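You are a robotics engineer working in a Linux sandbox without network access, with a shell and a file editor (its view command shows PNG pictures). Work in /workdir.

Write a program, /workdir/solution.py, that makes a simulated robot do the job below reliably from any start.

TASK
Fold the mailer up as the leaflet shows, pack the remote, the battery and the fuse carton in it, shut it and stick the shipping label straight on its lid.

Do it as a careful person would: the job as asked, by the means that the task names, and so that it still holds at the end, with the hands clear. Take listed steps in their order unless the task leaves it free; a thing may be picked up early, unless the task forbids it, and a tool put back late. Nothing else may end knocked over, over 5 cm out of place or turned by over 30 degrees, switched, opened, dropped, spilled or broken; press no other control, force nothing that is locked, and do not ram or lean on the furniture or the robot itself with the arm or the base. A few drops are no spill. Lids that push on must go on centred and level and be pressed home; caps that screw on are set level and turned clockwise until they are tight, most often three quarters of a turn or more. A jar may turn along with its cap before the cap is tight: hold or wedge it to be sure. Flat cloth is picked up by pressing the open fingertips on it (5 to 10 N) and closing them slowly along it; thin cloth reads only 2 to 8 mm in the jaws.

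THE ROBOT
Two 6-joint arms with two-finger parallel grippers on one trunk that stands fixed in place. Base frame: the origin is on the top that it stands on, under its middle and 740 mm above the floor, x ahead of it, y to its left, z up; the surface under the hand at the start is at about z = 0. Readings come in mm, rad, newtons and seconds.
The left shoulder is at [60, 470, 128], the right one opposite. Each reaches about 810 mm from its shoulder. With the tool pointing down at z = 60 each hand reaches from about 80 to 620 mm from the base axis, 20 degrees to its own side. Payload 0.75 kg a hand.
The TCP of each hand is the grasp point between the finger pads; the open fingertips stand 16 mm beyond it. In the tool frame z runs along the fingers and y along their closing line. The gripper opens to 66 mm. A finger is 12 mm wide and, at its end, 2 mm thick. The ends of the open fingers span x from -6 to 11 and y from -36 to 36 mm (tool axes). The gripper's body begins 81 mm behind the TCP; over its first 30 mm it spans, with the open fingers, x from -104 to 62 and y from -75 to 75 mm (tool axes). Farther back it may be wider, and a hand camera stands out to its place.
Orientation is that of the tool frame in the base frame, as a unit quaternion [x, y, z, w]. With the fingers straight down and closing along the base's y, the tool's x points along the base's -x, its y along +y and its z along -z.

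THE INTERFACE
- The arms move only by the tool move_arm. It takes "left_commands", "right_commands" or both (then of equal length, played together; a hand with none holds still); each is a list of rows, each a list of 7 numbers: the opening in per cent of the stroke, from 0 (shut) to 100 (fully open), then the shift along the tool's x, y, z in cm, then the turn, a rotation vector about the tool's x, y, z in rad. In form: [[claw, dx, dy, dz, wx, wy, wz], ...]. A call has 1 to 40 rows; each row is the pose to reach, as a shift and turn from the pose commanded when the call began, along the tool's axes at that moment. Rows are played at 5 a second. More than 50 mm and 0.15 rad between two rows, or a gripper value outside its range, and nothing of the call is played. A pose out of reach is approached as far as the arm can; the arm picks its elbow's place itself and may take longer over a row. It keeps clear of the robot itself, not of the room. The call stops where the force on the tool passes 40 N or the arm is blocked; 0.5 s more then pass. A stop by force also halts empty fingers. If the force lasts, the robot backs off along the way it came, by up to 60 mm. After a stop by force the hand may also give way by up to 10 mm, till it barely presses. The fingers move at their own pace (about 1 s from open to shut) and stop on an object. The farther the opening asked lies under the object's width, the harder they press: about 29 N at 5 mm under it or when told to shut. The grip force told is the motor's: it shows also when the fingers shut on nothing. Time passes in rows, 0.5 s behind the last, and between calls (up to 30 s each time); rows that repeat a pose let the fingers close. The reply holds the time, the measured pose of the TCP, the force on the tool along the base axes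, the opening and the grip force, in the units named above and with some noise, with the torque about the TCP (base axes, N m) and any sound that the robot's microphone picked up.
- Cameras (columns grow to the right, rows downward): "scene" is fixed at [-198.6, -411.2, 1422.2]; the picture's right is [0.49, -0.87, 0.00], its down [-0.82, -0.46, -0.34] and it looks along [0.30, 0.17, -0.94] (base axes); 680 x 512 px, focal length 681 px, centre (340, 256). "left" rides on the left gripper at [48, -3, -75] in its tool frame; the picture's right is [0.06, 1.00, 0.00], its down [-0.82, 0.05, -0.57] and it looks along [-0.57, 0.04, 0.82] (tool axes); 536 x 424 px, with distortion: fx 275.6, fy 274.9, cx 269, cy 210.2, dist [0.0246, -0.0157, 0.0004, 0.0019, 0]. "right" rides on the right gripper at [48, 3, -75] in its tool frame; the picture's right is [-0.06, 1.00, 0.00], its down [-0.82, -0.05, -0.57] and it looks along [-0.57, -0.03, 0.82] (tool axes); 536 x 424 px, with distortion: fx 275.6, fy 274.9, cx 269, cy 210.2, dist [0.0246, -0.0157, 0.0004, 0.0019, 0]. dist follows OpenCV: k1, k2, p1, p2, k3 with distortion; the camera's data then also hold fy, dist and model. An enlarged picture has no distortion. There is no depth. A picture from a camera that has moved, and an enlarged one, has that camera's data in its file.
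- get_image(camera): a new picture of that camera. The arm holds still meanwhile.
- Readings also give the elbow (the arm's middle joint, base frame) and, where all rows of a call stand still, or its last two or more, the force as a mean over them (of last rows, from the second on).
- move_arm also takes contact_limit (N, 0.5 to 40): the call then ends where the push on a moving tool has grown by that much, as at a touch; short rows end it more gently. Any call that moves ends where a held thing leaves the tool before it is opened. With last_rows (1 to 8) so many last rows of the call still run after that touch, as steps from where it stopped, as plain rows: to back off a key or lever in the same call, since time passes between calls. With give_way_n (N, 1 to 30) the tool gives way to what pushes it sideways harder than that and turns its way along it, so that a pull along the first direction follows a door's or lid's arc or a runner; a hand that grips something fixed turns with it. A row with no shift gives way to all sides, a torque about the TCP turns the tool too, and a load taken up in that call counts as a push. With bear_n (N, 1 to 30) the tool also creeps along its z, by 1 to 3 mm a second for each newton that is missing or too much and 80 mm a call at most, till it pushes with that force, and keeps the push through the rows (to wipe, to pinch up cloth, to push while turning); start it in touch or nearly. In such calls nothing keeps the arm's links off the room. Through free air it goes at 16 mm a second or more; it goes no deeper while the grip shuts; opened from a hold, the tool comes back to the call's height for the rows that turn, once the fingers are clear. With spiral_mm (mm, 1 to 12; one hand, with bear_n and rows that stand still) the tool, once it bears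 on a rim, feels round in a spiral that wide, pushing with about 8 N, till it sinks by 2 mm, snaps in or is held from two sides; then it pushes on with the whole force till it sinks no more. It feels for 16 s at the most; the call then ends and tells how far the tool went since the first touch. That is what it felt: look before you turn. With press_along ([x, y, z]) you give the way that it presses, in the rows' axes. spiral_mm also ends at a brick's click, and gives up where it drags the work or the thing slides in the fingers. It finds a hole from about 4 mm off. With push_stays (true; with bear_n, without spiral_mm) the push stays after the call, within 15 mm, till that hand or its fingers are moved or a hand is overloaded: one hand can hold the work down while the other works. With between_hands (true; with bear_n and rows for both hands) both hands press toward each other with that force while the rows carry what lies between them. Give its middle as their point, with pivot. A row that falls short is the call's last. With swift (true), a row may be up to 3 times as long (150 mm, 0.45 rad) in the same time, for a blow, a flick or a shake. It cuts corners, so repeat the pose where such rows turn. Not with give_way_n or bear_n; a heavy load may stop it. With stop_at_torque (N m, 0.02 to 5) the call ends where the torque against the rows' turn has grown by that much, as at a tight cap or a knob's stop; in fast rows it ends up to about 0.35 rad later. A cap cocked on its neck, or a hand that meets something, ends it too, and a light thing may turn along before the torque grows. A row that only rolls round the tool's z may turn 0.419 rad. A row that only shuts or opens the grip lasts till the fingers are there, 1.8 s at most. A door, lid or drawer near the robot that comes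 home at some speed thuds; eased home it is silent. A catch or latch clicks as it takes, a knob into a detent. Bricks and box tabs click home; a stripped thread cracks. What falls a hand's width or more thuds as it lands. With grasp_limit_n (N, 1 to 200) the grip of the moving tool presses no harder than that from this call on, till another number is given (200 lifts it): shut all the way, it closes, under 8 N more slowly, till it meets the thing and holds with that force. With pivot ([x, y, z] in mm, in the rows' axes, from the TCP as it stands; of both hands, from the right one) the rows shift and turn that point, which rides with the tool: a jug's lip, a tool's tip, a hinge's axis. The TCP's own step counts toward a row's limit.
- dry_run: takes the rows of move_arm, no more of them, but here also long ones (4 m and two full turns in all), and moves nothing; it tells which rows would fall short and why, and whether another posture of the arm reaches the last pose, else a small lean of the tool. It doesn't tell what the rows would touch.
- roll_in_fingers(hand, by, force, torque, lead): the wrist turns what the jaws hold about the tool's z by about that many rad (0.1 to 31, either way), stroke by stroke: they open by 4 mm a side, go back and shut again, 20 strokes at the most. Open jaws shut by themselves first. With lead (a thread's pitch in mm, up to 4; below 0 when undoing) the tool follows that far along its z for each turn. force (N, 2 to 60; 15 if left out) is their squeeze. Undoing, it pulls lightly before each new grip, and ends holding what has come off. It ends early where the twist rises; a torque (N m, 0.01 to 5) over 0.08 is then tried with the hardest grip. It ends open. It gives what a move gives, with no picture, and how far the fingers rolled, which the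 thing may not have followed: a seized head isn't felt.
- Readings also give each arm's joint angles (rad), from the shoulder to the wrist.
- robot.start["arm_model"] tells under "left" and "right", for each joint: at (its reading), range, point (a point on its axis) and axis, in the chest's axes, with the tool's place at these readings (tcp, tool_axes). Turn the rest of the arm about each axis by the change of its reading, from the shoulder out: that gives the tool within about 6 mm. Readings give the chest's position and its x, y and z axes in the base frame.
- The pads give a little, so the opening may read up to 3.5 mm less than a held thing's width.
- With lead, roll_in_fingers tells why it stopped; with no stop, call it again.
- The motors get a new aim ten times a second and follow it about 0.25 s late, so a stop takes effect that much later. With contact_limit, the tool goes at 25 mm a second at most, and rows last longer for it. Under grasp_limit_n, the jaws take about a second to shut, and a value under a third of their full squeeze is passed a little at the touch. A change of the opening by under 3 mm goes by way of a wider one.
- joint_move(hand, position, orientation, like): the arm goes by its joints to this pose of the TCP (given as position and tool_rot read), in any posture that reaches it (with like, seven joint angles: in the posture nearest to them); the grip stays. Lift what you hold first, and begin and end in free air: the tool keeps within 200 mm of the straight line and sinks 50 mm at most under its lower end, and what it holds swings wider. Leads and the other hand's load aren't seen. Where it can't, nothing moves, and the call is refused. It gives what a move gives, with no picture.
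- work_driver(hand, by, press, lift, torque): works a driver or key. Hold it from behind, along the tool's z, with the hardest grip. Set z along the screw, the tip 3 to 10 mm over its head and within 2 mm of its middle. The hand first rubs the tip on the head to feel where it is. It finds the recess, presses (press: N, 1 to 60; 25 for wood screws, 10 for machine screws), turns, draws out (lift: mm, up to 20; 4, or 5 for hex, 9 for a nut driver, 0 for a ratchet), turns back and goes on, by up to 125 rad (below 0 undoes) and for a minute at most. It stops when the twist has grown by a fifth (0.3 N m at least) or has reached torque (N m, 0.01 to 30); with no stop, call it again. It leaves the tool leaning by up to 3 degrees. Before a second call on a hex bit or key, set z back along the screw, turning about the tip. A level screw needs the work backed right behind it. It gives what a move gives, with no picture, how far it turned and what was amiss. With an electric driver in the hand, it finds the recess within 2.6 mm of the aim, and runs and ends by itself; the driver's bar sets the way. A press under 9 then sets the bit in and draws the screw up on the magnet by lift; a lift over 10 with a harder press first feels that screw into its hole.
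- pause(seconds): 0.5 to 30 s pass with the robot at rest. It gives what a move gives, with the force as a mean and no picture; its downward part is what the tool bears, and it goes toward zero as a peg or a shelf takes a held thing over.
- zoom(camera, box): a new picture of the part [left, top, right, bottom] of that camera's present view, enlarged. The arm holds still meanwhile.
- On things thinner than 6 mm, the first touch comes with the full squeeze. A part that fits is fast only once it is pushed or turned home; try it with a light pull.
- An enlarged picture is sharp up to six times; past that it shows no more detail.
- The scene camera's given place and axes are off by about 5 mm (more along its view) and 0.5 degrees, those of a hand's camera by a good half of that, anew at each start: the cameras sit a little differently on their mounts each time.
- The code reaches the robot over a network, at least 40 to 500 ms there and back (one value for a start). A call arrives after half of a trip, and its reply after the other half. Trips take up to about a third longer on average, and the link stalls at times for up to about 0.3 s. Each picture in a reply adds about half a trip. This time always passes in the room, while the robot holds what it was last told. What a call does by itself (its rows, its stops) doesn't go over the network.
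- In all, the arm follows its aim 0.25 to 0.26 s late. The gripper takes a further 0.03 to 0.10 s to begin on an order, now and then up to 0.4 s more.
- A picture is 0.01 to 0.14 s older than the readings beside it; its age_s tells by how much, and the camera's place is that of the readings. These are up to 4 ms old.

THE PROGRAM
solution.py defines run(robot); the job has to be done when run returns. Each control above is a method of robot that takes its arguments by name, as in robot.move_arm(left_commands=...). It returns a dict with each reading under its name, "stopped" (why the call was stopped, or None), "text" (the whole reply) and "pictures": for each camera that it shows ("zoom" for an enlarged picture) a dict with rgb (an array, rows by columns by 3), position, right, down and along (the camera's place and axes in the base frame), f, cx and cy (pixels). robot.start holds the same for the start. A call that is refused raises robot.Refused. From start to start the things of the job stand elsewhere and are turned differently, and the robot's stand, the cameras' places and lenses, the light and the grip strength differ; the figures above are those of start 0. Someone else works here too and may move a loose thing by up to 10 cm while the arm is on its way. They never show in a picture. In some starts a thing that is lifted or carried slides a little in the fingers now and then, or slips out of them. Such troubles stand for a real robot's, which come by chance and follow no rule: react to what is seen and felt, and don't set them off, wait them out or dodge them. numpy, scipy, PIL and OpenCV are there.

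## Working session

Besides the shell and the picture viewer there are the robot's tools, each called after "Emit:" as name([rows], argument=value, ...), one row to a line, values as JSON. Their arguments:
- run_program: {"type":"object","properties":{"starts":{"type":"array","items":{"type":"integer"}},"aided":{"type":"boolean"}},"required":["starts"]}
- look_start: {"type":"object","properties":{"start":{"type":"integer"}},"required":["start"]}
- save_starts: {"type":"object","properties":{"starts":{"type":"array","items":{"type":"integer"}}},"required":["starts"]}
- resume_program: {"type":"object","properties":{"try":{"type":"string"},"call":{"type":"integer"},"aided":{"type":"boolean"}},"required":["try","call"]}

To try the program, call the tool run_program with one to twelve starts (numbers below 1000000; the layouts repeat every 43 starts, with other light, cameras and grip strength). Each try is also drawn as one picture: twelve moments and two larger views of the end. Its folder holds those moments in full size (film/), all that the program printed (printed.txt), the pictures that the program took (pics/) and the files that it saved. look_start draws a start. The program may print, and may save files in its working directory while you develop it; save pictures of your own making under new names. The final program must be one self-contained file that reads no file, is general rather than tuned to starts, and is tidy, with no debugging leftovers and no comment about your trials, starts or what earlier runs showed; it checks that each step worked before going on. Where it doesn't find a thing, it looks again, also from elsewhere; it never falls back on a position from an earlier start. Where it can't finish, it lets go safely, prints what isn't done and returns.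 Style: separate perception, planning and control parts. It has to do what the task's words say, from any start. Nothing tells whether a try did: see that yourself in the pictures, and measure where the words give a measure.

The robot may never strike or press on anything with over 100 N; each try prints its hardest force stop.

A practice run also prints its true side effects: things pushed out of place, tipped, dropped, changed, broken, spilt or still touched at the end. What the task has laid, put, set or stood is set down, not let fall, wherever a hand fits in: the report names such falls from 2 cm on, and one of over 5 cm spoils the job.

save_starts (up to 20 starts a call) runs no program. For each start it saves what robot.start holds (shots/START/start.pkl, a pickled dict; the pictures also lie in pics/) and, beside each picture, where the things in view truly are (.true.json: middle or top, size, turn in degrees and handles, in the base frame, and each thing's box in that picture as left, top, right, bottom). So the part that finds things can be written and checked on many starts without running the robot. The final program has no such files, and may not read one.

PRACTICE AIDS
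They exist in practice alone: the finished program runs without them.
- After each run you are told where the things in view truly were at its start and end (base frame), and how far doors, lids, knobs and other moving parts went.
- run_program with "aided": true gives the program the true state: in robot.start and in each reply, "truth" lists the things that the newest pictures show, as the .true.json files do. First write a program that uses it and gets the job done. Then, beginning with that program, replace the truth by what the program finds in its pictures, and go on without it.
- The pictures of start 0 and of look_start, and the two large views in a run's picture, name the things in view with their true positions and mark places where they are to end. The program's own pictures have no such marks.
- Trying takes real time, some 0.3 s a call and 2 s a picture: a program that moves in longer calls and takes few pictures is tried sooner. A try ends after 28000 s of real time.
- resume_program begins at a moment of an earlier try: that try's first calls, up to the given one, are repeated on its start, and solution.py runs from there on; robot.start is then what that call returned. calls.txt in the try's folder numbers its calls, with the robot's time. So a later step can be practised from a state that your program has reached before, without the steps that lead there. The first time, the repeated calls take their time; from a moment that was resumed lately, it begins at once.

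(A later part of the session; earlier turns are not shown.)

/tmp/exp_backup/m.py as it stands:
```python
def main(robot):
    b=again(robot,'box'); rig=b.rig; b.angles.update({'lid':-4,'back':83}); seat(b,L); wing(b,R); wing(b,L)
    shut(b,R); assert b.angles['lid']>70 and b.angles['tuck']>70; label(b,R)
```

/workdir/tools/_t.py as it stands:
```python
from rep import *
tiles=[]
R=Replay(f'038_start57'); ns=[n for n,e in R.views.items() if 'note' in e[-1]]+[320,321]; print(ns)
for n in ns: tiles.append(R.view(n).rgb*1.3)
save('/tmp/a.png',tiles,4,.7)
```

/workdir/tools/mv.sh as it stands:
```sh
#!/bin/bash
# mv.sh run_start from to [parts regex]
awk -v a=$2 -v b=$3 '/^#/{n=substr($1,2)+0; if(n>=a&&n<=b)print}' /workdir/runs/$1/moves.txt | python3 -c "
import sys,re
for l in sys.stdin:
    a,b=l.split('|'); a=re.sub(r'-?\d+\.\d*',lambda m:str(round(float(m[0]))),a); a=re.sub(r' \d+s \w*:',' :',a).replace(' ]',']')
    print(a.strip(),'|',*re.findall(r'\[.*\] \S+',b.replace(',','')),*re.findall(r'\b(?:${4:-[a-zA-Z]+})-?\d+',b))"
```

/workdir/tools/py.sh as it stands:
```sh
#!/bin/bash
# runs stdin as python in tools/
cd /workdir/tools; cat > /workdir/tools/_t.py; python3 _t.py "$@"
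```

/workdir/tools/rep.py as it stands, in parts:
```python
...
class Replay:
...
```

View /tmp/a.png

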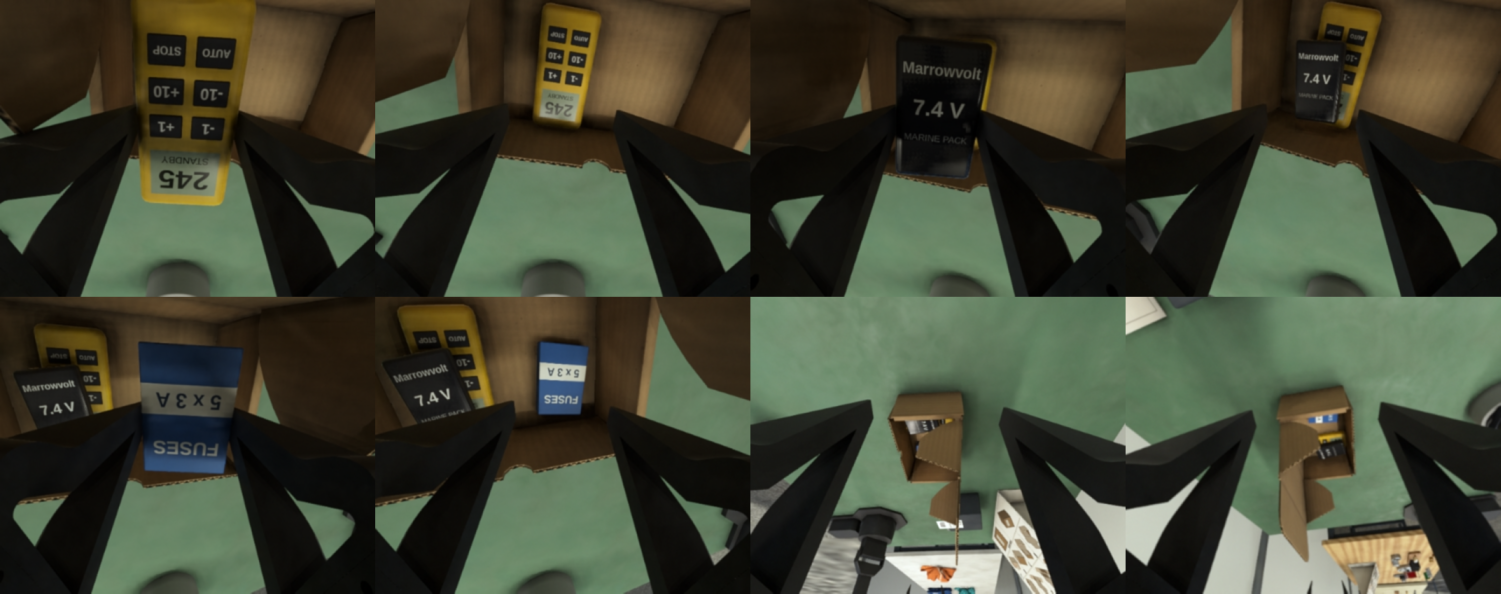

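```bash
cd /workdir; tools/py.sh <<'E'
from rep import *
print([l for l in Replay('038_start55').byn[322][3]['text'].split('\n') if 'stopped' in l])
E
tools/mv.sh 038_start55 320 338 'B|L|T|w[LR]' | cut -c1-170; echo; tools/mv.sh 038_start57 345 377 'F|B|L|T' | grep -vE ":13[0-9][0-9] [lr]\[[^]]*\] e\[[^]]*\] F\[[^]]*\] w0 \|" | cut -c1-170
```

```text
['stopped in row 4 (left hand): the force on the tool passed its limit at 42 N (the readings are from after the stop) (hand on the other arm); the commanded pose is now the measured one']
#320 :1295 r[51 -13 131] e[0 1 0] F[1 1 2] w66 l[-6 -13 93] e[-1 0 -1] F[-6 -4 -1] w0 | [306 22 2] -83 B91 wR113 wL94
#321 :1296 l[-9 -5 20] e[-4 8 6] F[0 3 14] w0 | [305 23 2] -83 B91 wR111
#322 :1296 l[-5 -4 20] e[0 0 0] F[2 1 2] w0 | [305 23 2] -83 B91 wR111
#323 :1750 l[-3 -8 173] e[2 -4 3] F[-8 -3 -5] w12 r[52 -15 164] e[0 1 -6] F[0 0 -4] w66 | [307 24 2] -82 B91 wR107 wL94
#324 :1796 l[-229 11 251] e[1 -4 1] F[5 4 3] w66 r[231 16 249] e[1 1 -1] F[-1 0 -3] w66 | [307 24 2] -82 B91 wR86 wL94
#327 :1321 l[-14 89 239] e[1 -2 5] F[-4 -5 -2] w0 r[127 -10 92] e[2 0 -5] F[0 0 3] w0 | [307 24 2] -82 B91 wR86 wL94
#328 :1323 r[95 -9 86] e[0 1 -1] F[3 -4 1] w0 | [307 24 2] -82 B91 wR86
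#329 :1323 r[105 -17 53] e[10 -7 -22] F[0 1 2] w0 | [307 24 2] -82 B91 wR86
#330 :1324 l[41 -100 80] e[-2 -3 -1] F[2 0 3] w0 r[106 -16 50] e[11 -6 -25] F[-1 1 1] w0 | [286 14 2] -79 B91 L88 wR89
#332 :1326 l[42 -82 41] e[-3 2 -3] F[3 -1 0] w0 r[104 -22 48] e[8 -12 -27] F[0 0 2] w0 | [327 71 28] -49 L88 T5 wR89
#333 :1327 l[45 -74 169] e[0 -4 -1] F[0 0 -4] w0 r[106 -20 48] e[10 -10 -27] F[1 -1 1] w0 | [332 76 2] -49 B91 L54 wR88 wL94
#334 :1328 l[43 -141 123] e[-2 -4 0] F[0 1 2] w0 r[106 -20 48] e[10 -10 -27] F[1 -2 1] w0 | [332 76 2] -49 B91 L54 wR88
#336 :1329 l[45 -48 94] e[0 2 3] F[1 0 1] w0 r[106 -21 47] e[10 -11 -28] F[1 -1 0] w0 | [354 88 2] -44 L57 B91 wR89 wL94
#337 :1330 l[43 -115 118] e[-2 -4 -3] F[5 2 -2] w0 r[106 -20 48] e[11 -10 -28] F[0 0 1] w0 | [354 88 2] -44 B91 L54 wR88
#338 :1332 l[-228 12 251] e[2 -2 1] F[-2 -2 -3] w66 r[230 14 249] e[0 -1 -1] F[-1 1 -3] w66 | [354 88 2] -44 B91 L54 wL94

#345 :1324 l[41 -96 76] e[-3 2 -5] F[-1 1 3] w0 r[96 -11 75] e[1 -1 0] F[-4 1 19] w0 | [302 -2 2] -91 F87 B91 L88 T3
#347 :1326 l[44 -84 43] e[0 0 -2] F[-1 -5 2] w0 r[96 -11 75] e[0 -1 0] F[-5 9 22] w0 | [302 -2 2] -91 F91 B91 L86 T62
#348 :1327 l[43 -71 167] e[-2 -2 -3] F[-4 -3 -2] w0 r[96 -11 75] e[0 -1 0] F[-5 2 22] w0 | [302 -2 2] -91 F91 B91 L52 T32
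#349 :1328 l[45 -137 121] e[0 0 -2] F[2 1 3] w0 r[96 -11 75] e[1 -1 0] F[-4 2 22] w0 | [302 -2 2] -91 F91 B91 L52 T32
#351 :1329 l[45 -49 94] e[0 1 3] F[2 -1 3] w0 r[96 -11 75] e[1 -1 0] F[-4 5 21] w0 | [302 -3 2] -91 F91 B84 L33 T107
#352 :1330 l[44 -111 117] e[-1 0 -4] F[8 2 2] w0 r[97 -11 75] e[1 -1 0] F[-3 -1 19] w0 | [302 -3 2] -91 F91 B84 L45 T59
#353 :1332 l[-229 17 249] e[1 2 -1] F[-3 -3 -2] w66 r[231 15 252] e[1 0 2] F[0 0 -4] w66 | [302 -3 2] -91 B84 L45 T59
#356 :1338 r[-44 -50 178] e[1 1 -2] F[6 -2 -2] w0 l[-124 -11 97] e[1 -1 0] F[1 2 3] w0 | [302 -3 2] -91 F91 B84 L45 T59
#359 :1340 r[-53 -60 85] e[-8 -10 12] F[-1 -12 12] w0 l[-96 -11 74] e[-1 -1 -1] F[3 7 22] w0 | [302 -3 2] -91 F91 B84 L66 T94
#360 :1342 r[-22 -94 105] e[-2 1 -5] F[1 1 -4] w0 l[-96 -11 74] e[-1 -1 -1] F[3 0 21] w0 | [303 -3 2] -91 F91 B84 L52 T59
#361 :1344 r[225 16 252] e[-5 1 2] F[3 -4 -3] w66 l[-230 15 251] e[0 0 1] F[0 -1 -4] w65 | [303 -3 2] -91 B84 L52 T59
#364 :1338 r[-43 -62 164] e[2 1 0] F[6 -2 -2] w0 l[-125 -10 97] e[0 0 0] F[-1 2 2] w0 | [303 -3 2] -91 F91 B84 L52 T59
#367 :1340 r[-53 -59 84] e[-8 -9 11] F[-2 -11 11] w0 l[-96 -11 75] e[0 -1 0] F[5 8 22] w0 | [305 -2 2] -90 F91 B84 L69 T91
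#368 :1342 r[-21 -94 107] e[-1 1 -3] F[1 0 -4] w0 l[-96 -11 75] e[0 -1 0] F[2 2 22] w0 | [305 -2 2] -89 F91 B84 L51 T59
#369 :1344 r[225 17 249] e[-5 2 -1] F[3 -4 -4] w66 l[-232 15 252] e[-2 0 2] F[-1 -1 -4] w66 | [305 -2 2] -89 B84 L51 T59
#372 :1338 l[44 -63 166] e[-1 1 1] F[-8 -2 -3] w0 r[123 -9 99] e[-2 1 2] F[0 1 3] w0 | [305 -2 2] -89 F91 B84 L51 T59
#375 :1340 l[46 -49 76] e[0 0 2] F[1 -4 5] w0 r[96 -10 74] e[0 0 0] F[-2 5 23] w0 | [305 -2 2] -90 F91 B84 L81 T102
#376 :1342 l[21 -94 109] e[1 1 -1] F[-1 1 -3] w0 r[96 -10 75] e[0 0 0] F[-3 -1 18] w0 | [305 -2 2] -90 F90 B84 L82 T94
#377 :1344 l[-230 14 248] e[0 -1 -2] F[-2 -3 -3] w66 r[230 15 250] e[0 0 0] F[0 1 -4] w66 | [305 -2 2] -90 B84 L82
```

```bash
cd /workdir && wc -l src/*.py && cat exp/m.py
```

```text
   250 src/10_geometry.py
   308 src/20_perception.py
   212 src/25_mailer.py
   301 src/30_planning.py
   326 src/33_steps.py
   186 src/36_handling.py
   191 src/40_control.py
   320 src/50_job.py
  2094 total
MOST = 3
```

```bash
cd /workdir && cat src/10_geometry.py src/20_perception.py
```

```text
"""Folds a roll-end mailer, packs it, shuts it and labels it, with two arms."""
import re
from collections import Counter
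from functools import partial
from itertools import product

import cv2
import numpy as np
from scipy.ndimage import map_coordinates
from scipy.optimize import least_squares
from scipy.spatial import ConvexHull
from scipy.spatial.transform import Rotation

# ======================================================================
# Geometry: rotations, the arms and the die line of the mailer
# ======================================================================
HANDS = ('left', 'right')
OTHER = {'left': 'right', 'right': 'left'}
SIDE = {'left': -1, 'right': 1}
DEG = np.pi / 180


def vec(*values):
    return np.array(values, float)


UP = vec(0, 0, 1)


def unit(v):
    v = np.asarray(v, float)
    return v / np.linalg.norm(v)


def wrap(angle):
    return (angle + np.pi) % (2 * np.pi) - np.pi


def rot(v):
    return cv2.Rodrigues(np.array(v, float))[0]


def rot_vector(R):
    return Rotation.from_matrix(R).as_rotvec()


def rot_about(axis, angle):
    i, j = (axis + 1) % 3, (axis + 2) % 3
    R = np.zeros(np.shape(angle) + (3, 3))
    R[..., axis, axis] = 1
    R[..., i, i] = R[..., j, j] = np.cos(angle)
    R[..., j, i], R[..., i, j] = np.sin(angle), -np.sin(angle)
    return R


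rot_x, rot_y, rot_z = (partial(rot_about, axis) for axis in range(3))


class Frame:
    """A place (mm) and three axes."""

    def __init__(self, p=(0, 0, 0), R=np.eye(3)):
        self.p, self.R = np.array(p, float), R

    def __matmul__(self, other):
        return Frame(self.p + self.R @ other.p, self.R @ other.R)

    def __call__(self, points):
        return np.asarray(points, float) @ self.R.T + self.p

    def local(self, points):
        return (np.asarray(points, float) - self.p) @ self.R

    def inverse(self):
        return Frame(-self.p @ self.R, self.R.T)

    def shifted(self, by):
        return Frame(self.p + by, self.R)

    def toward(self, other, share):
        turn = rot_vector(self.R.T @ other.R)
        return Frame(self.p + (other.p - self.p) * share, self.R @ rot(turn * share))

    @property
    def yaw(self):
        return np.arctan2(self.R[1, 0], self.R[0, 0])


def on_table(x, y, yaw, z=0):
    return Frame((x, y, z), rot_z(yaw))


# ---- The arms. A hand's frame has the tool's axes and lies between the ends of the fingers.
SHOULDER = {'left': vec(60, 470, 128), 'right': vec(60, -470, 128)}
JOINT_SIGNS = {'left': vec(-1, 1, 1, -1, 1, -1), 'right': np.ones(6)}
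UPPER_ARM, CRANK, FOREARM, WRIST_TO_TCP = 305.9, 0.1959, 300.0, 199.7
TIP = vec(3, 0, 16)
STROKE = 66.0


def forward(hand, q):
    """The TCP's frame for six joint angles."""
    waist = rot_z(q[0])
    forearm = waist @ rot_y(q[1] + q[2])
    wrist = SHOULDER[hand] + waist @ rot_y(q[1] + CRANK)[:, 2] * UPPER_ARM + forearm[:, 2] * FOREARM
    R = forearm @ rot_z(q[3]) @ rot_y(q[4]) @ rot_z(q[5])
    return Frame(wrist + R[:, 2] * WRIST_TO_TCP, R)


def inverse(hand, tcp, least_bend=0):
    """The joint angles, elbow up, for one or many frames of the TCP."""
    x, y, z = np.moveaxis(tcp.p - tcp.R[..., 2] * WRIST_TO_TCP - SHOULDER[hand], -1, 0)
    waist, out = np.arctan2(y, x), np.hypot(x, y)
    bend = np.arccos(np.clip((out ** 2 + z ** 2 - UPPER_ARM ** 2 - FOREARM ** 2) / (2 * UPPER_ARM * FOREARM), -1, 1))
    bend = np.maximum(bend, least_bend)
    lean = np.arctan2(out, z) - np.arctan2(FOREARM * np.sin(bend), UPPER_ARM + FOREARM * np.cos(bend))
    M = rot_y(-lean - bend) @ rot_z(-waist) @ tcp.R
    return np.stack([waist, lean - CRANK, bend + CRANK, np.arctan2(M[..., 1, 2], M[..., 0, 2]),
                     np.arccos(np.clip(M[..., 2, 2], -1, 1)), np.arctan2(M[..., 2, 1], -M[..., 2, 0])], -1)


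def corners(xs, ys, zs):
    return np.array(list(product(xs, ys, zs)), float)


def wire(points, step=16):
    """Points along the edges of the convex body that these span."""
    hull = ConvexHull(points)
    edges = {tuple(sorted(pair)) for face in hull.simplices for pair in zip(face, np.roll(face, 1))}
    lines = [np.linspace(a, b, int(np.linalg.norm(b - a) / step) + 2) for a, b in hull.points[list(edges), :]]
    return np.unique(np.concatenate(lines).round(2), axis=0)


FINGER = np.concatenate([corners((-5, 5), (0, 1.5), [0]), corners((-25, 20), (6, 27), [-55]),
                         corners((-31, 25), (8, 27), [-69]), corners((-21, 15), (10, 27), [-90])])
GRIPPER = [corners((-21, 15), (-75, 75), (-114, -90)), corners((-33, 33), (-33, 33), (-235, -114)),
           corners((15, 59), (-23, 23), (-130, -85)),
           np.r_[corners([-107], (-24, 24), (-155, -115)), corners([-30], (-45, 45), (-150, -115))]]
FINGER_WIRE, GRIPPER_WIRE = wire(FINGER, 25), np.concatenate([wire(part, 40) for part in GRIPPER])


def both_fingers(points, opening):
    return [(points + (0, opening / 2, 0)) * (1, s, 1) for s in (1, -1)]


# ---- The loose things. An item's frame lies on the table, with x along its short side.
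ITEMS = {'remote': vec(48, 100, 16), 'battery': vec(40, 66, 16), 'fuse carton': vec(42, 60, 16)}
LABEL, FEEDER = vec(58, 80, 0), vec(120, 118, 75)
FEEDER_LIP = -16.5  # along the label's y; beyond it the label hangs free


def rectangle(size, z=0):
    return np.array([(x * size[0] / 2, y * size[1] / 2, z) for x, y in ((-1, -1), (1, -1), (1, 1), (-1, 1))])


def feeder_outline(label):
    return label(rectangle(FEEDER) + (0, FEEDER_LIP + FEEDER[1] / 2, 0))


def along_edges(outline, step, shortest=9):
    """Points spread along a closed outline, and the outline's direction at each."""
    points, directions = [], []
    for a, b in zip(outline, np.roll(outline, -1, 0)):
        length = np.linalg.norm(b - a)
        if length >= shortest:
            count = max(1, int(length / step))
            points += [a + (b - a) * (i + 0.5) / count for i in range(count)]
            directions += [(b - a) / length] * count
    return np.array(points), np.array(directions)


# ---- The mailer. Its frame lies on the table under the floor's middle: u to its right, v toward the lid.
CARD = 3.0


def both_halves(half):
    return half + [(-u, v) for u, v in reversed(half) if u]


def die_line():
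    """Each panel as (parent, point on its crease, the crease's axis, outline), all as it lies flat."""
    notch = [(0, -119), (5.5, -120.5), (9.5, -124.5), (11, -130)]
    panels = {
        'floor': (None, (0, 0), (1, 0), both_halves([(98.3, -59), (98.3, 59)])),
        'front': ('floor', (0, -59), (-1, 0), both_halves(notch + [(95, -130), (95, -59)])),
        'back': ('floor', (0, 59), (1, 0), both_halves([(95, 59), (95, 130)])),
        'lid': ('back', (0, 130), (1, 0), both_halves([(87.2, 130), (87.2, 244.5)])),
        'tuck': ('lid', (0, 244.5), (1, 0),
                 both_halves([(82.2, 244.5), (82.3, 286), (81, 294.8), (76.2, 302.4), (69, 307.5), (60, 309.3)])),
    }
    ear = [(95, 62.6), (145.8, 62.6), (149.6, 66.5), (149.6, 112), (124.8, 125.7), (95, 127.6)]
    wing = [(87.2, 133), (97, 134.3), (107, 138.2), (117.3, 144.7), (128.4, 154.7), (138.7, 166.8),
            (148.7, 181.4), (148.7, 216), (87.2, 238.2)]
    for s in (1, -1):
        for name, parent, u, outline in (
                ('outer', 'floor', 98.3, [(98.3, -60.3), (169.4, -60.3), (169.4, 60.3), (98.3, 60.3)]),
                ('rim', ('outer', s), 169.4, [(169.4, -55.9), (176.2, -55.9), (176.2, 55.9), (169.4, 55.9)]),
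                ('inner', ('rim', s), 176.2, [(176.2, -55.9), (244.8, -53), (244.8, 53), (176.2, 55.9)]),
                ('back ear', 'back', 95, ear),
                ('front ear', 'front', 95, [(a, -b) for a, b in reversed(ear)]),
                ('wing', 'lid', 87.2, wing)):
            panels[name, s] = (parent, (s * u, 0), (0, -s), [(s * a, b) for a, b in outline[::s]])
    return panels


PANELS = die_line()
BLANK = np.array(both_halves([
    (0, -119), (5.5, -120.5), (9.5, -124.5), (11, -130), (95, -130), (95, -127.6), (124.8, -125.7), (149.6, -112),
    (149.6, -66.5), (145.8, -62.6), (145.8, -60.3), (169.4, -60.3), (170, -55.9), (244.8, -53), (244.8, -42.8),
    (247.9, -40.4), (247.9, -21.8), (244.8, -19.3), (244.8, 19.3), (247.9, 21.8), (247.9, 40.4), (244.8, 42.8),
    (244.8, 53), (170, 55.9), (169.4, 60.3), (145.8, 60.3), (145.8, 62.6), (149.6, 66.5), (149.6, 112),
    (124.8, 125.7), (95, 127.6), (97, 134.3), (107, 138.2), (117.3, 144.7), (128.4, 154.7), (138.7, 166.8),
    (148.7, 181.4), (148.7, 216), (87.2, 238.2), (87.2, 244.5), (82.2, 244.5), (82.3, 286), (81, 294.8),
    (76.2, 302.4), (69, 307.5), (60, 309.3)]))


PANEL_RIMS = {name: along_edges(np.array([(u, v, CARD / 2) for u, v in panel[3]]), 10, 4)[0]
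              for name, panel in PANELS.items()}


def crease(name, angle):
    _, point, axis, _ = PANELS[name]
    R, p = rot(vec(*axis, 0) * angle * DEG), vec(*point, CARD / 2)
    return Frame(p - R @ p, R)


def panel_frame(name, angles):
    """What carries a panel from where it lies flat to where the creases' angles (degrees) put it."""
    return panel_frame(PANELS[name][0], angles) @ crease(name, angles.get(name, 0)) if name else Frame()


class Mailer:
    """Where the mailer stands, how far its creases are folded, and the steps that a picture can't vouch for."""

    def __init__(self, frame, angles=(), done=()):
        self.frame, self.angles, self.done = frame, {**dict.fromkeys(PANELS, 0.0), **dict(angles)}, set(done)

    def changed(self, frame=None, angles=(), done=()):
        return Mailer(frame or self.frame, {**self.angles, **dict(angles)}, self.done | set(done))

    def points(self):
        """Points on the rims of all panels, in the mailer's own frame."""
        return np.concatenate([panel_frame(name, self.angles)(rim) for name, rim in PANEL_RIMS.items()])


def as_seen_by(hand, angles):
    """The angles, named so that side 1 is this hand's side."""
    return {(name if isinstance(name, str) else (name[0], name[1] * SIDE[hand])): angle for name, angle in angles.items()}


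# ======================================================================
# Perception: pictures, outlines and the true places of cameras and hands
# ======================================================================
TABLE_COLOUR = vec(79, 100, 77)
MAP_CORNER, MAP_SHAPE, MAP_STEP = vec(-200, -760), (380, 260), 4


class View:
    """A picture, balanced on the table's colour, with its lens and the frame (right, down, along) it was taken from."""

    def __init__(self, picture, frame=None):
        self.focal = vec(picture['f'], picture.get('fy', picture['f']))
        self.centre = vec(picture['cx'], picture['cy']) - 0.5
        self.dist = picture.get('dist')
        U, _, V = np.linalg.svd(np.c_[picture['right'], picture['down'], picture['along']])
        self.frame = frame or Frame(picture['position'], U @ V)
        self.rgb = cv2.GaussianBlur(picture['rgb'].astype('f4'), (0, 0), 0.7)
        red, green, blue = np.moveaxis(self.rgb, -1, 0)
        greenish = (green > 1.08 * red + 1) & (green > blue) & (green > 30)
        if greenish.mean() > 0.02:
            self.rgb *= TABLE_COLOUR / np.median(self.rgb[greenish][::7], 0)
        self.brightness, self.redness, self.greenness = (red + green + blue) / 3, red - green, green - np.maximum(red, blue)
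        self.hue, self.warmth = self.redness / (red + green + 10), (green - blue) / (green + blue + 10)
        self.table = self.greenness > 0.08 * green + 2
        self.card = (self.hue > 0.05) & (self.warmth > 0.06) & (self.warmth < 0.36)
        self.free = np.ones(self.table.shape, 'u1')

    def project(self, points, frame=None):
        X = (frame or self.frame).local(points)
        depth = np.maximum(X[..., 2], 1)
        x, y = X[..., 0] / depth, X[..., 1] / depth
        if self.dist is not None:
            k1, k2, p1, p2, _ = self.dist
            r = np.minimum(x * x + y * y, 2)
            gain, near = 1 + k1 * r + k2 * r * r, r < 2
            x, y = (x * gain + near * (2 * p1 * x * y + p2 * (r + 2 * x * x)),
                    y * gain + near * (p1 * (r + 2 * y * y) + 2 * p2 * x * y))
        return np.stack([x, y], -1) * self.focal + self.centre

    def hide(self, body):
        """Marks what a convex body covers as not to be seen."""
        hull = cv2.convexHull(self.project(body).astype('i4'))
        cv2.fillConvexPoly(self.free, hull, 0)
        cv2.polylines(self.free, [hull], True, 0, 12)

    def sample(self, image, at):
        """The image's values at rows of places; NaN where these are hidden or out of view."""
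        at = np.clip(at, -9, 9999).astype('f4')
        return cv2.remap(np.where(self.free, image, np.nan).astype('f4'), at[..., 0], at[..., 1], cv2.INTER_LINEAR, borderValue=np.nan)

    def from_above(self, mask, grid):
        """Where a grid of places shows in the mask; places seen at a grazing angle don't count."""
        return (self.sample(mask, self.project(grid)) > 0.5) & (self.steepness(grid) > 0.29)

    def steepness(self, points):
        ray = self.frame.p - points
        return ray[..., 2] / np.linalg.norm(ray, axis=-1)

    def colour_of(self, name):
        if name == 'remote':
            return (self.warmth > 0.38) & (self.hue > 0) & (self.brightness > 45)
        if name == 'fuse carton':
            return (self.warmth < -0.1) & (self.hue < -0.12)
        if name == 'label':
            return (self.brightness > 135) & (np.abs(self.hue) < 0.06) & (np.abs(self.warmth) < 0.09)
        return (self.brightness < 62) & (np.abs(self.hue) < 0.1) & (np.abs(self.warmth) < 0.14) & ~self.table


def map_cells(points):
    return (np.asarray(points)[..., :2] - MAP_CORNER) / MAP_STEP


def map_grid(z):
    row, column = np.indices(MAP_SHAPE)
    return np.stack([column * MAP_STEP + MAP_CORNER[0], row * MAP_STEP + MAP_CORNER[1], np.full(MAP_SHAPE, z)], -1)


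def map_area(points, margin=0):
    """The map's cells within a margin of a polygon."""
    area, outline = np.zeros(MAP_SHAPE, 'u1'), [map_cells(points).round().astype('i4')]
    cv2.fillPoly(area, outline, 1)
    return cv2.polylines(area, outline, True, 1, 1 + 2 * margin // MAP_STEP) > 0


def map_discs(centres, radius):
    area = np.zeros(MAP_SHAPE, 'u1')
    for centre in np.unique(map_cells(centres).round().astype(int), axis=0).tolist():
        cv2.circle(area, centre, radius // MAP_STEP, 1, -1)
    return area > 0


def clear_table(views):
    grid = map_grid(0)
    return np.any([view.from_above(view.table, grid) for view in views], 0)


def search(score, grid, outline, yaws):
    """The frame in which an outline best has high scores within it and low ones around, and how well, up to 1."""
    step = grid[0, 1, 0] - grid[0, 0, 0]
    half, best = int(np.linalg.norm(outline, axis=1).max() / step) + 4, (-np.inf,)
    for yaw in yaws * DEG:
        shape = np.zeros((2 * half + 1, 2 * half + 1), 'f4')
        cv2.fillPoly(shape, [np.round((outline[:, :2] @ rot_z(yaw)[:2, :2].T / step + half) * 16).astype('i4')], 1, shift=4)
        pattern = 2 * shape - cv2.dilate(shape, cv2.getStructuringElement(cv2.MORPH_ELLIPSE, (7, 7)))
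        match = cv2.filter2D(score.astype('f4'), -1, pattern / np.abs(pattern).sum(), borderType=cv2.BORDER_CONSTANT)
        x, y, z = grid[np.unravel_index(match.argmax(), match.shape)]
        best = max(best, (match.max(), x, y, yaw, z))
    return on_table(*best[1:]), best[0]


def search_blank(view):
    grid = map_grid(0)[::2, ::2]
    return search(1.0 * view.from_above(view.card, grid) - view.from_above(view.table, grid), grid, BLANK, np.arange(0, 360, 4))


# The things whose colours speak against a place being this thing's.
NOT_ON = {'remote': ['fuse carton'], 'battery': ['remote', 'fuse carton', 'label'], 'fuse carton': ['remote'], 'label': ['feeder']}


def search_thing(views, name):
    """An item's or the label's rough frame, or None."""
    size, grid = (LABEL, map_grid(FEEDER[2])) if name == 'label' else (ITEMS[name], map_grid(ITEMS[name][2] - 3))
    hits, misses = 0, 9 * map_discs([np.zeros(3)], 48)
    for view in views:
        weight = view.steepness(grid) ** 4 * ~map_discs(list(SHOULDER.values()), 104)
        hits += weight * view.from_above(view.colour_of(name), grid)
        misses = misses + weight * view.from_above(np.any([view.table, view.card, *map(view.colour_of, NOT_ON[name])], 0), grid)
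    filled = cv2.morphologyEx((hits > misses * (2 if name == 'battery' else 0.6)).astype('u1'), cv2.MORPH_CLOSE,
                              cv2.getStructuringElement(cv2.MORPH_ELLIPSE, (5, 5) if name == 'battery' else (9, 9)))
    frame, match = search(np.where(filled, 1, -1.0 * (misses > 0)), grid, rectangle(size - 3), np.arange(0, 180, 5))
    if match < 0.6:
        return None
    if name != 'label':
        return on_table(*frame.p[:2], frame.yaw)
    bare = np.any([view.from_above(view.table, grid) for view in views], 0)
    return min((frame, frame @ on_table(0, 0, np.pi)), key=lambda turned: bare[map_area(feeder_outline(turned))].mean())


def edge_normals(view, points, directions, outward, frame=None):
    """Where edge points show in the picture, and the edge's outward normal there."""
    at = view.project(points, frame)
    t = view.project(points + directions, frame) - at
    normal = np.c_[t[:, 1], -t[:, 0]] / np.maximum(np.linalg.norm(t, axis=1), 1e-9)[:, None]
    return at, normal * np.sign(((view.project(points + outward, frame) - at) * normal).sum(1))[:, None]


def peaks(strength, offsets):
    """Each row's highest value and its place, found between the samples."""
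    i = np.clip(strength.argmax(1), 1, len(offsets) - 2)
    a, b, c = (strength[np.arange(len(i)), i + k] for k in (-1, 0, 1))
    fine = np.clip((c - a) / np.maximum(2 * (2 * b - a - c), 1e-6), -0.5, 0.5)
    return b, offsets[i] + fine * (offsets[1] - offsets[0])


class Slab:
    """A flat thing's outline and thickness, and what in a view is above zero on it and below zero around it."""

    def __init__(self, outline, thickness, contrast, step):
        self.points, self.directions = along_edges(outline, step)
        self.thickness, self.contrast = thickness, contrast

    def edges(self, view, frame, reach, camera=None):
        """Points of the silhouette, where an edge shows near each, and that edge's normal."""
        points, directions, up = frame(self.points), self.directions @ frame.R.T, frame.R[:, 2]
        outward = np.cross(directions, up)
        points += np.outer((((camera or view.frame).p - points) * outward).sum(1) < 0, up * self.thickness)
        at, normal = edge_normals(view, points, directions, outward, camera)
        offsets = np.arange(-reach - 3, reach + 3.1, 0.5)
        level = view.sample(self.contrast(view), at[:, None] + offsets[None, :, None] * normal[:, None])
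        drop = np.where((level[:, :-12] > 3) & (level[:, 12:] < -3), level[:, 5:-7] - level[:, 7:-5], 0)
        strength, offset = peaks(np.nan_to_num(drop), offsets[6:-6])
        found = strength > 2
        return points[found], (at + offset[:, None] * normal)[found], normal[found]

    def fit(self, view, frame, reaches):
        """Moves the frame in its plane till the outline lies on the picture's edges. None if too little of it does."""
        def moved(x):
            return frame @ on_table(x[0], x[1], x[2] / 100)

        def misfit(x):
            return ((view.project(moved(x)(frame.local(points))) - seen) * normal).sum(1)

        for reach in reaches:
            points, seen, normal = self.edges(view, frame, reach)
            if len(points) < 20:
                return None
            fit = least_squares(misfit, np.zeros(3), loss='cauchy', f_scale=reach / 5)
            frame = moved(fit.x)
        return frame if (np.abs(fit.fun) < 2.5).sum() > 0.4 * len(self.points) else None


SLABS = {name: Slab(rectangle(size), size[2], lambda view: 7 - view.greenness, 2) for name, size in ITEMS.items()}
SLABS['blank'] = Slab(np.c_[BLANK, np.zeros(len(BLANK))], CARD, lambda view: view.redness, 5)
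SLABS['label'] = Slab(rectangle(LABEL), 0, lambda view: cv2.morphologyEx(view.rgb[..., 2].copy(), cv2.MORPH_CLOSE, np.ones((5, 5))) - 115, 2)


def find_blank(view):
    frame, match = search_blank(view)
    return SLABS['blank'].fit(view, frame, (8, 4, 3)) if match > 0.35 else None


def find_thing(view, name):
    rough = search_thing([view], name)
    return rough and SLABS[name].fit(view, rough, (14, 7, 4))


def seen_in_box(views, box, name):
    """The places over the box's floor, in its frame and 2 mm apart, that show an item's colour."""
    u, v = np.mgrid[-88:89:2, -56:57:2]
    places = np.stack([u, v, np.full(u.shape, ITEMS[name][2])], -1)
    return places[np.any([view.from_above(view.colour_of(name), box(places)) for view in views], 0)]


def locate_camera(view, mailer, trust=0.02):
    """The camera's true frame, from the flat mailer's outline, and the weights of that frame's errors."""
    def moved(x):
        return Frame(view.frame.p + x[:3], rot(x[3:] / 300) @ view.frame.R)

    def misfit(x):
        return np.r_[((view.project(points, moved(x)) - seen) * normal).sum(1), x * trust]

    x = np.zeros(6)
    for reach in (40, 25, 15, 8, 4, 3):
        points, seen, normal = SLABS['blank'].edges(view, mailer, reach, moved(x))
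        if len(points) < 60:
            return None
        fit = least_squares(misfit, x, loss='cauchy', f_scale=max(reach / 6, 0.6), x_scale=10, max_nfev=12)
        x = fit.x
    if np.median(np.abs(fit.fun)) > 0.6:
        return None
    spread = np.linalg.inv(fit.jac.T @ fit.jac) + np.eye(6) * 0.3 ** 2
    return moved(x), np.linalg.cholesky(np.linalg.inv(spread)).T


def finger_outline(opening):
    """The edges of both fingers that the hand's camera sees against the ground, in the hand's frame."""
    points, directions, outward = [], [], []
    for s in (1, -1):
        for start, ahead, out, steps in (((-5, 0, 0), (1, 0, 0), (0, -1, 1), np.arange(2, 8.1, 0.5)),
                                         ((-5, 0, 0), (-0.36, 0.114, -1), (-1, -1, 0), np.arange(2, 25, 2)),
                                         ((5, 1.5, 0), (0.27, 0.45, -1), (1, 0, 0), np.arange(2, 25, 2))):
            mirror = vec(1, s, 1)
            points += [(vec(*start) + (0, opening / 2, 0) + vec(*ahead) * k) * mirror for k in steps]
            directions += [vec(*ahead) * mirror] * len(steps)
            outward += [vec(*out) * mirror] * len(steps)
    return np.array(points), np.array(directions), np.array(outward)


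def fit_mount(views, mount, opening):
    """The camera's frame in its hand's frame, from where the dark fingers show."""
    brightest = np.log(np.max([view.rgb[..., :2].sum(-1) for view in views], 0) + 30)
    points, directions, outward = finger_outline(opening)
    for reach in (28, 14, 6, 3):
        at, normal = edge_normals(views[0], points, directions, outward, mount)
        offsets = np.arange(-reach - 1, reach + 1.1, 0.5)
        level = views[0].sample(brightest if reach > 6 else np.exp(brightest), at[:, None] + offsets[None, :, None] * normal[:, None])
        _, offset = peaks(np.nan_to_num(level[:, 4:] - level[:, :-4]), offsets[2:-2])

        def misfit(x):
            return ((views[0].project(points, mount.shifted(x)) - at) * normal).sum(1) - offset

        mount = mount.shifted(least_squares(misfit, np.zeros(3), loss='soft_l1', f_scale=reach / 6).x)
    return mount


class ArmModel:
    """Where a hand truly is for the angles that its motors read."""
    SPREAD = vec(15, 15, 15, 50, 40, 50, 6, 6, 6, 5, 5, 3, 5, 5, 5, 5)

    def __init__(self, hand, errors=np.zeros(16)):
        self.hand, self.errors = hand, errors
        tilt = rot(vec(*errors[9:11], 0) / 1000)
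        self.stand = Frame(errors[6:9] + SHOULDER[hand] - tilt @ SHOULDER[hand], tilt)
        self.camera_turn = Frame(R=rot(errors[13:16] / 1000))

    def offsets(self, q):
        out = UPPER_ARM * np.sin(q[1] + CRANK) + FOREARM * np.sin(q[1] + q[2])
        sag = vec(0, self.errors[11] * (out - 400) / 100, 0, 0, self.errors[12] * np.sin(q[1] + q[2] + q[4]), 0)
        return (self.errors[:6] + sag) / 1000

    def frame(self, q):
        return self.stand @ forward(self.hand, q + self.offsets(q)) @ Frame(TIP)

    def angles(self, frame):
        q = inverse(self.hand, self.stand.inverse() @ frame @ Frame(-TIP), least_bend=0.22)
        return q - self.offsets(q - self.offsets(q))


def fit_arms(rounds, mounts):
    """Both arms' errors, and the mailer's shift in the last round, that explain where the cameras were found to be."""
    def unpack(x):
        shifts = [on_table(dx, dy, turn / 1000) for dx, dy, turn in x[32:].reshape(-1, 3)]
        return {'left': ArmModel('left', x[:16]), 'right': ArmModel('right', x[16:32])}, shifts

    def misfit(x):
        models, shifts = unpack(x)
        rows = [x / np.r_[ArmModel.SPREAD, ArmModel.SPREAD, [25] * 3 * len(rounds)]]
        for sightings, shift in zip(rounds, shifts):
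            for hand, q, found, weights in sightings:
                expected, found = models[hand].frame(q) @ models[hand].camera_turn @ mounts[hand], shift @ found
                rows.append(weights @ np.r_[expected.p - found.p, 300 * cv2.Rodrigues(expected.R @ found.R.T)[0].ravel()])
        return np.concatenate(rows)

    fit = least_squares(misfit, np.zeros(32 + 3 * len(rounds)), max_nfev=6, x_scale=100)
    models, shifts = unpack(least_squares(misfit, fit.x, loss='soft_l1', f_scale=3, max_nfev=4).x)
    return models, shifts[-1]
```

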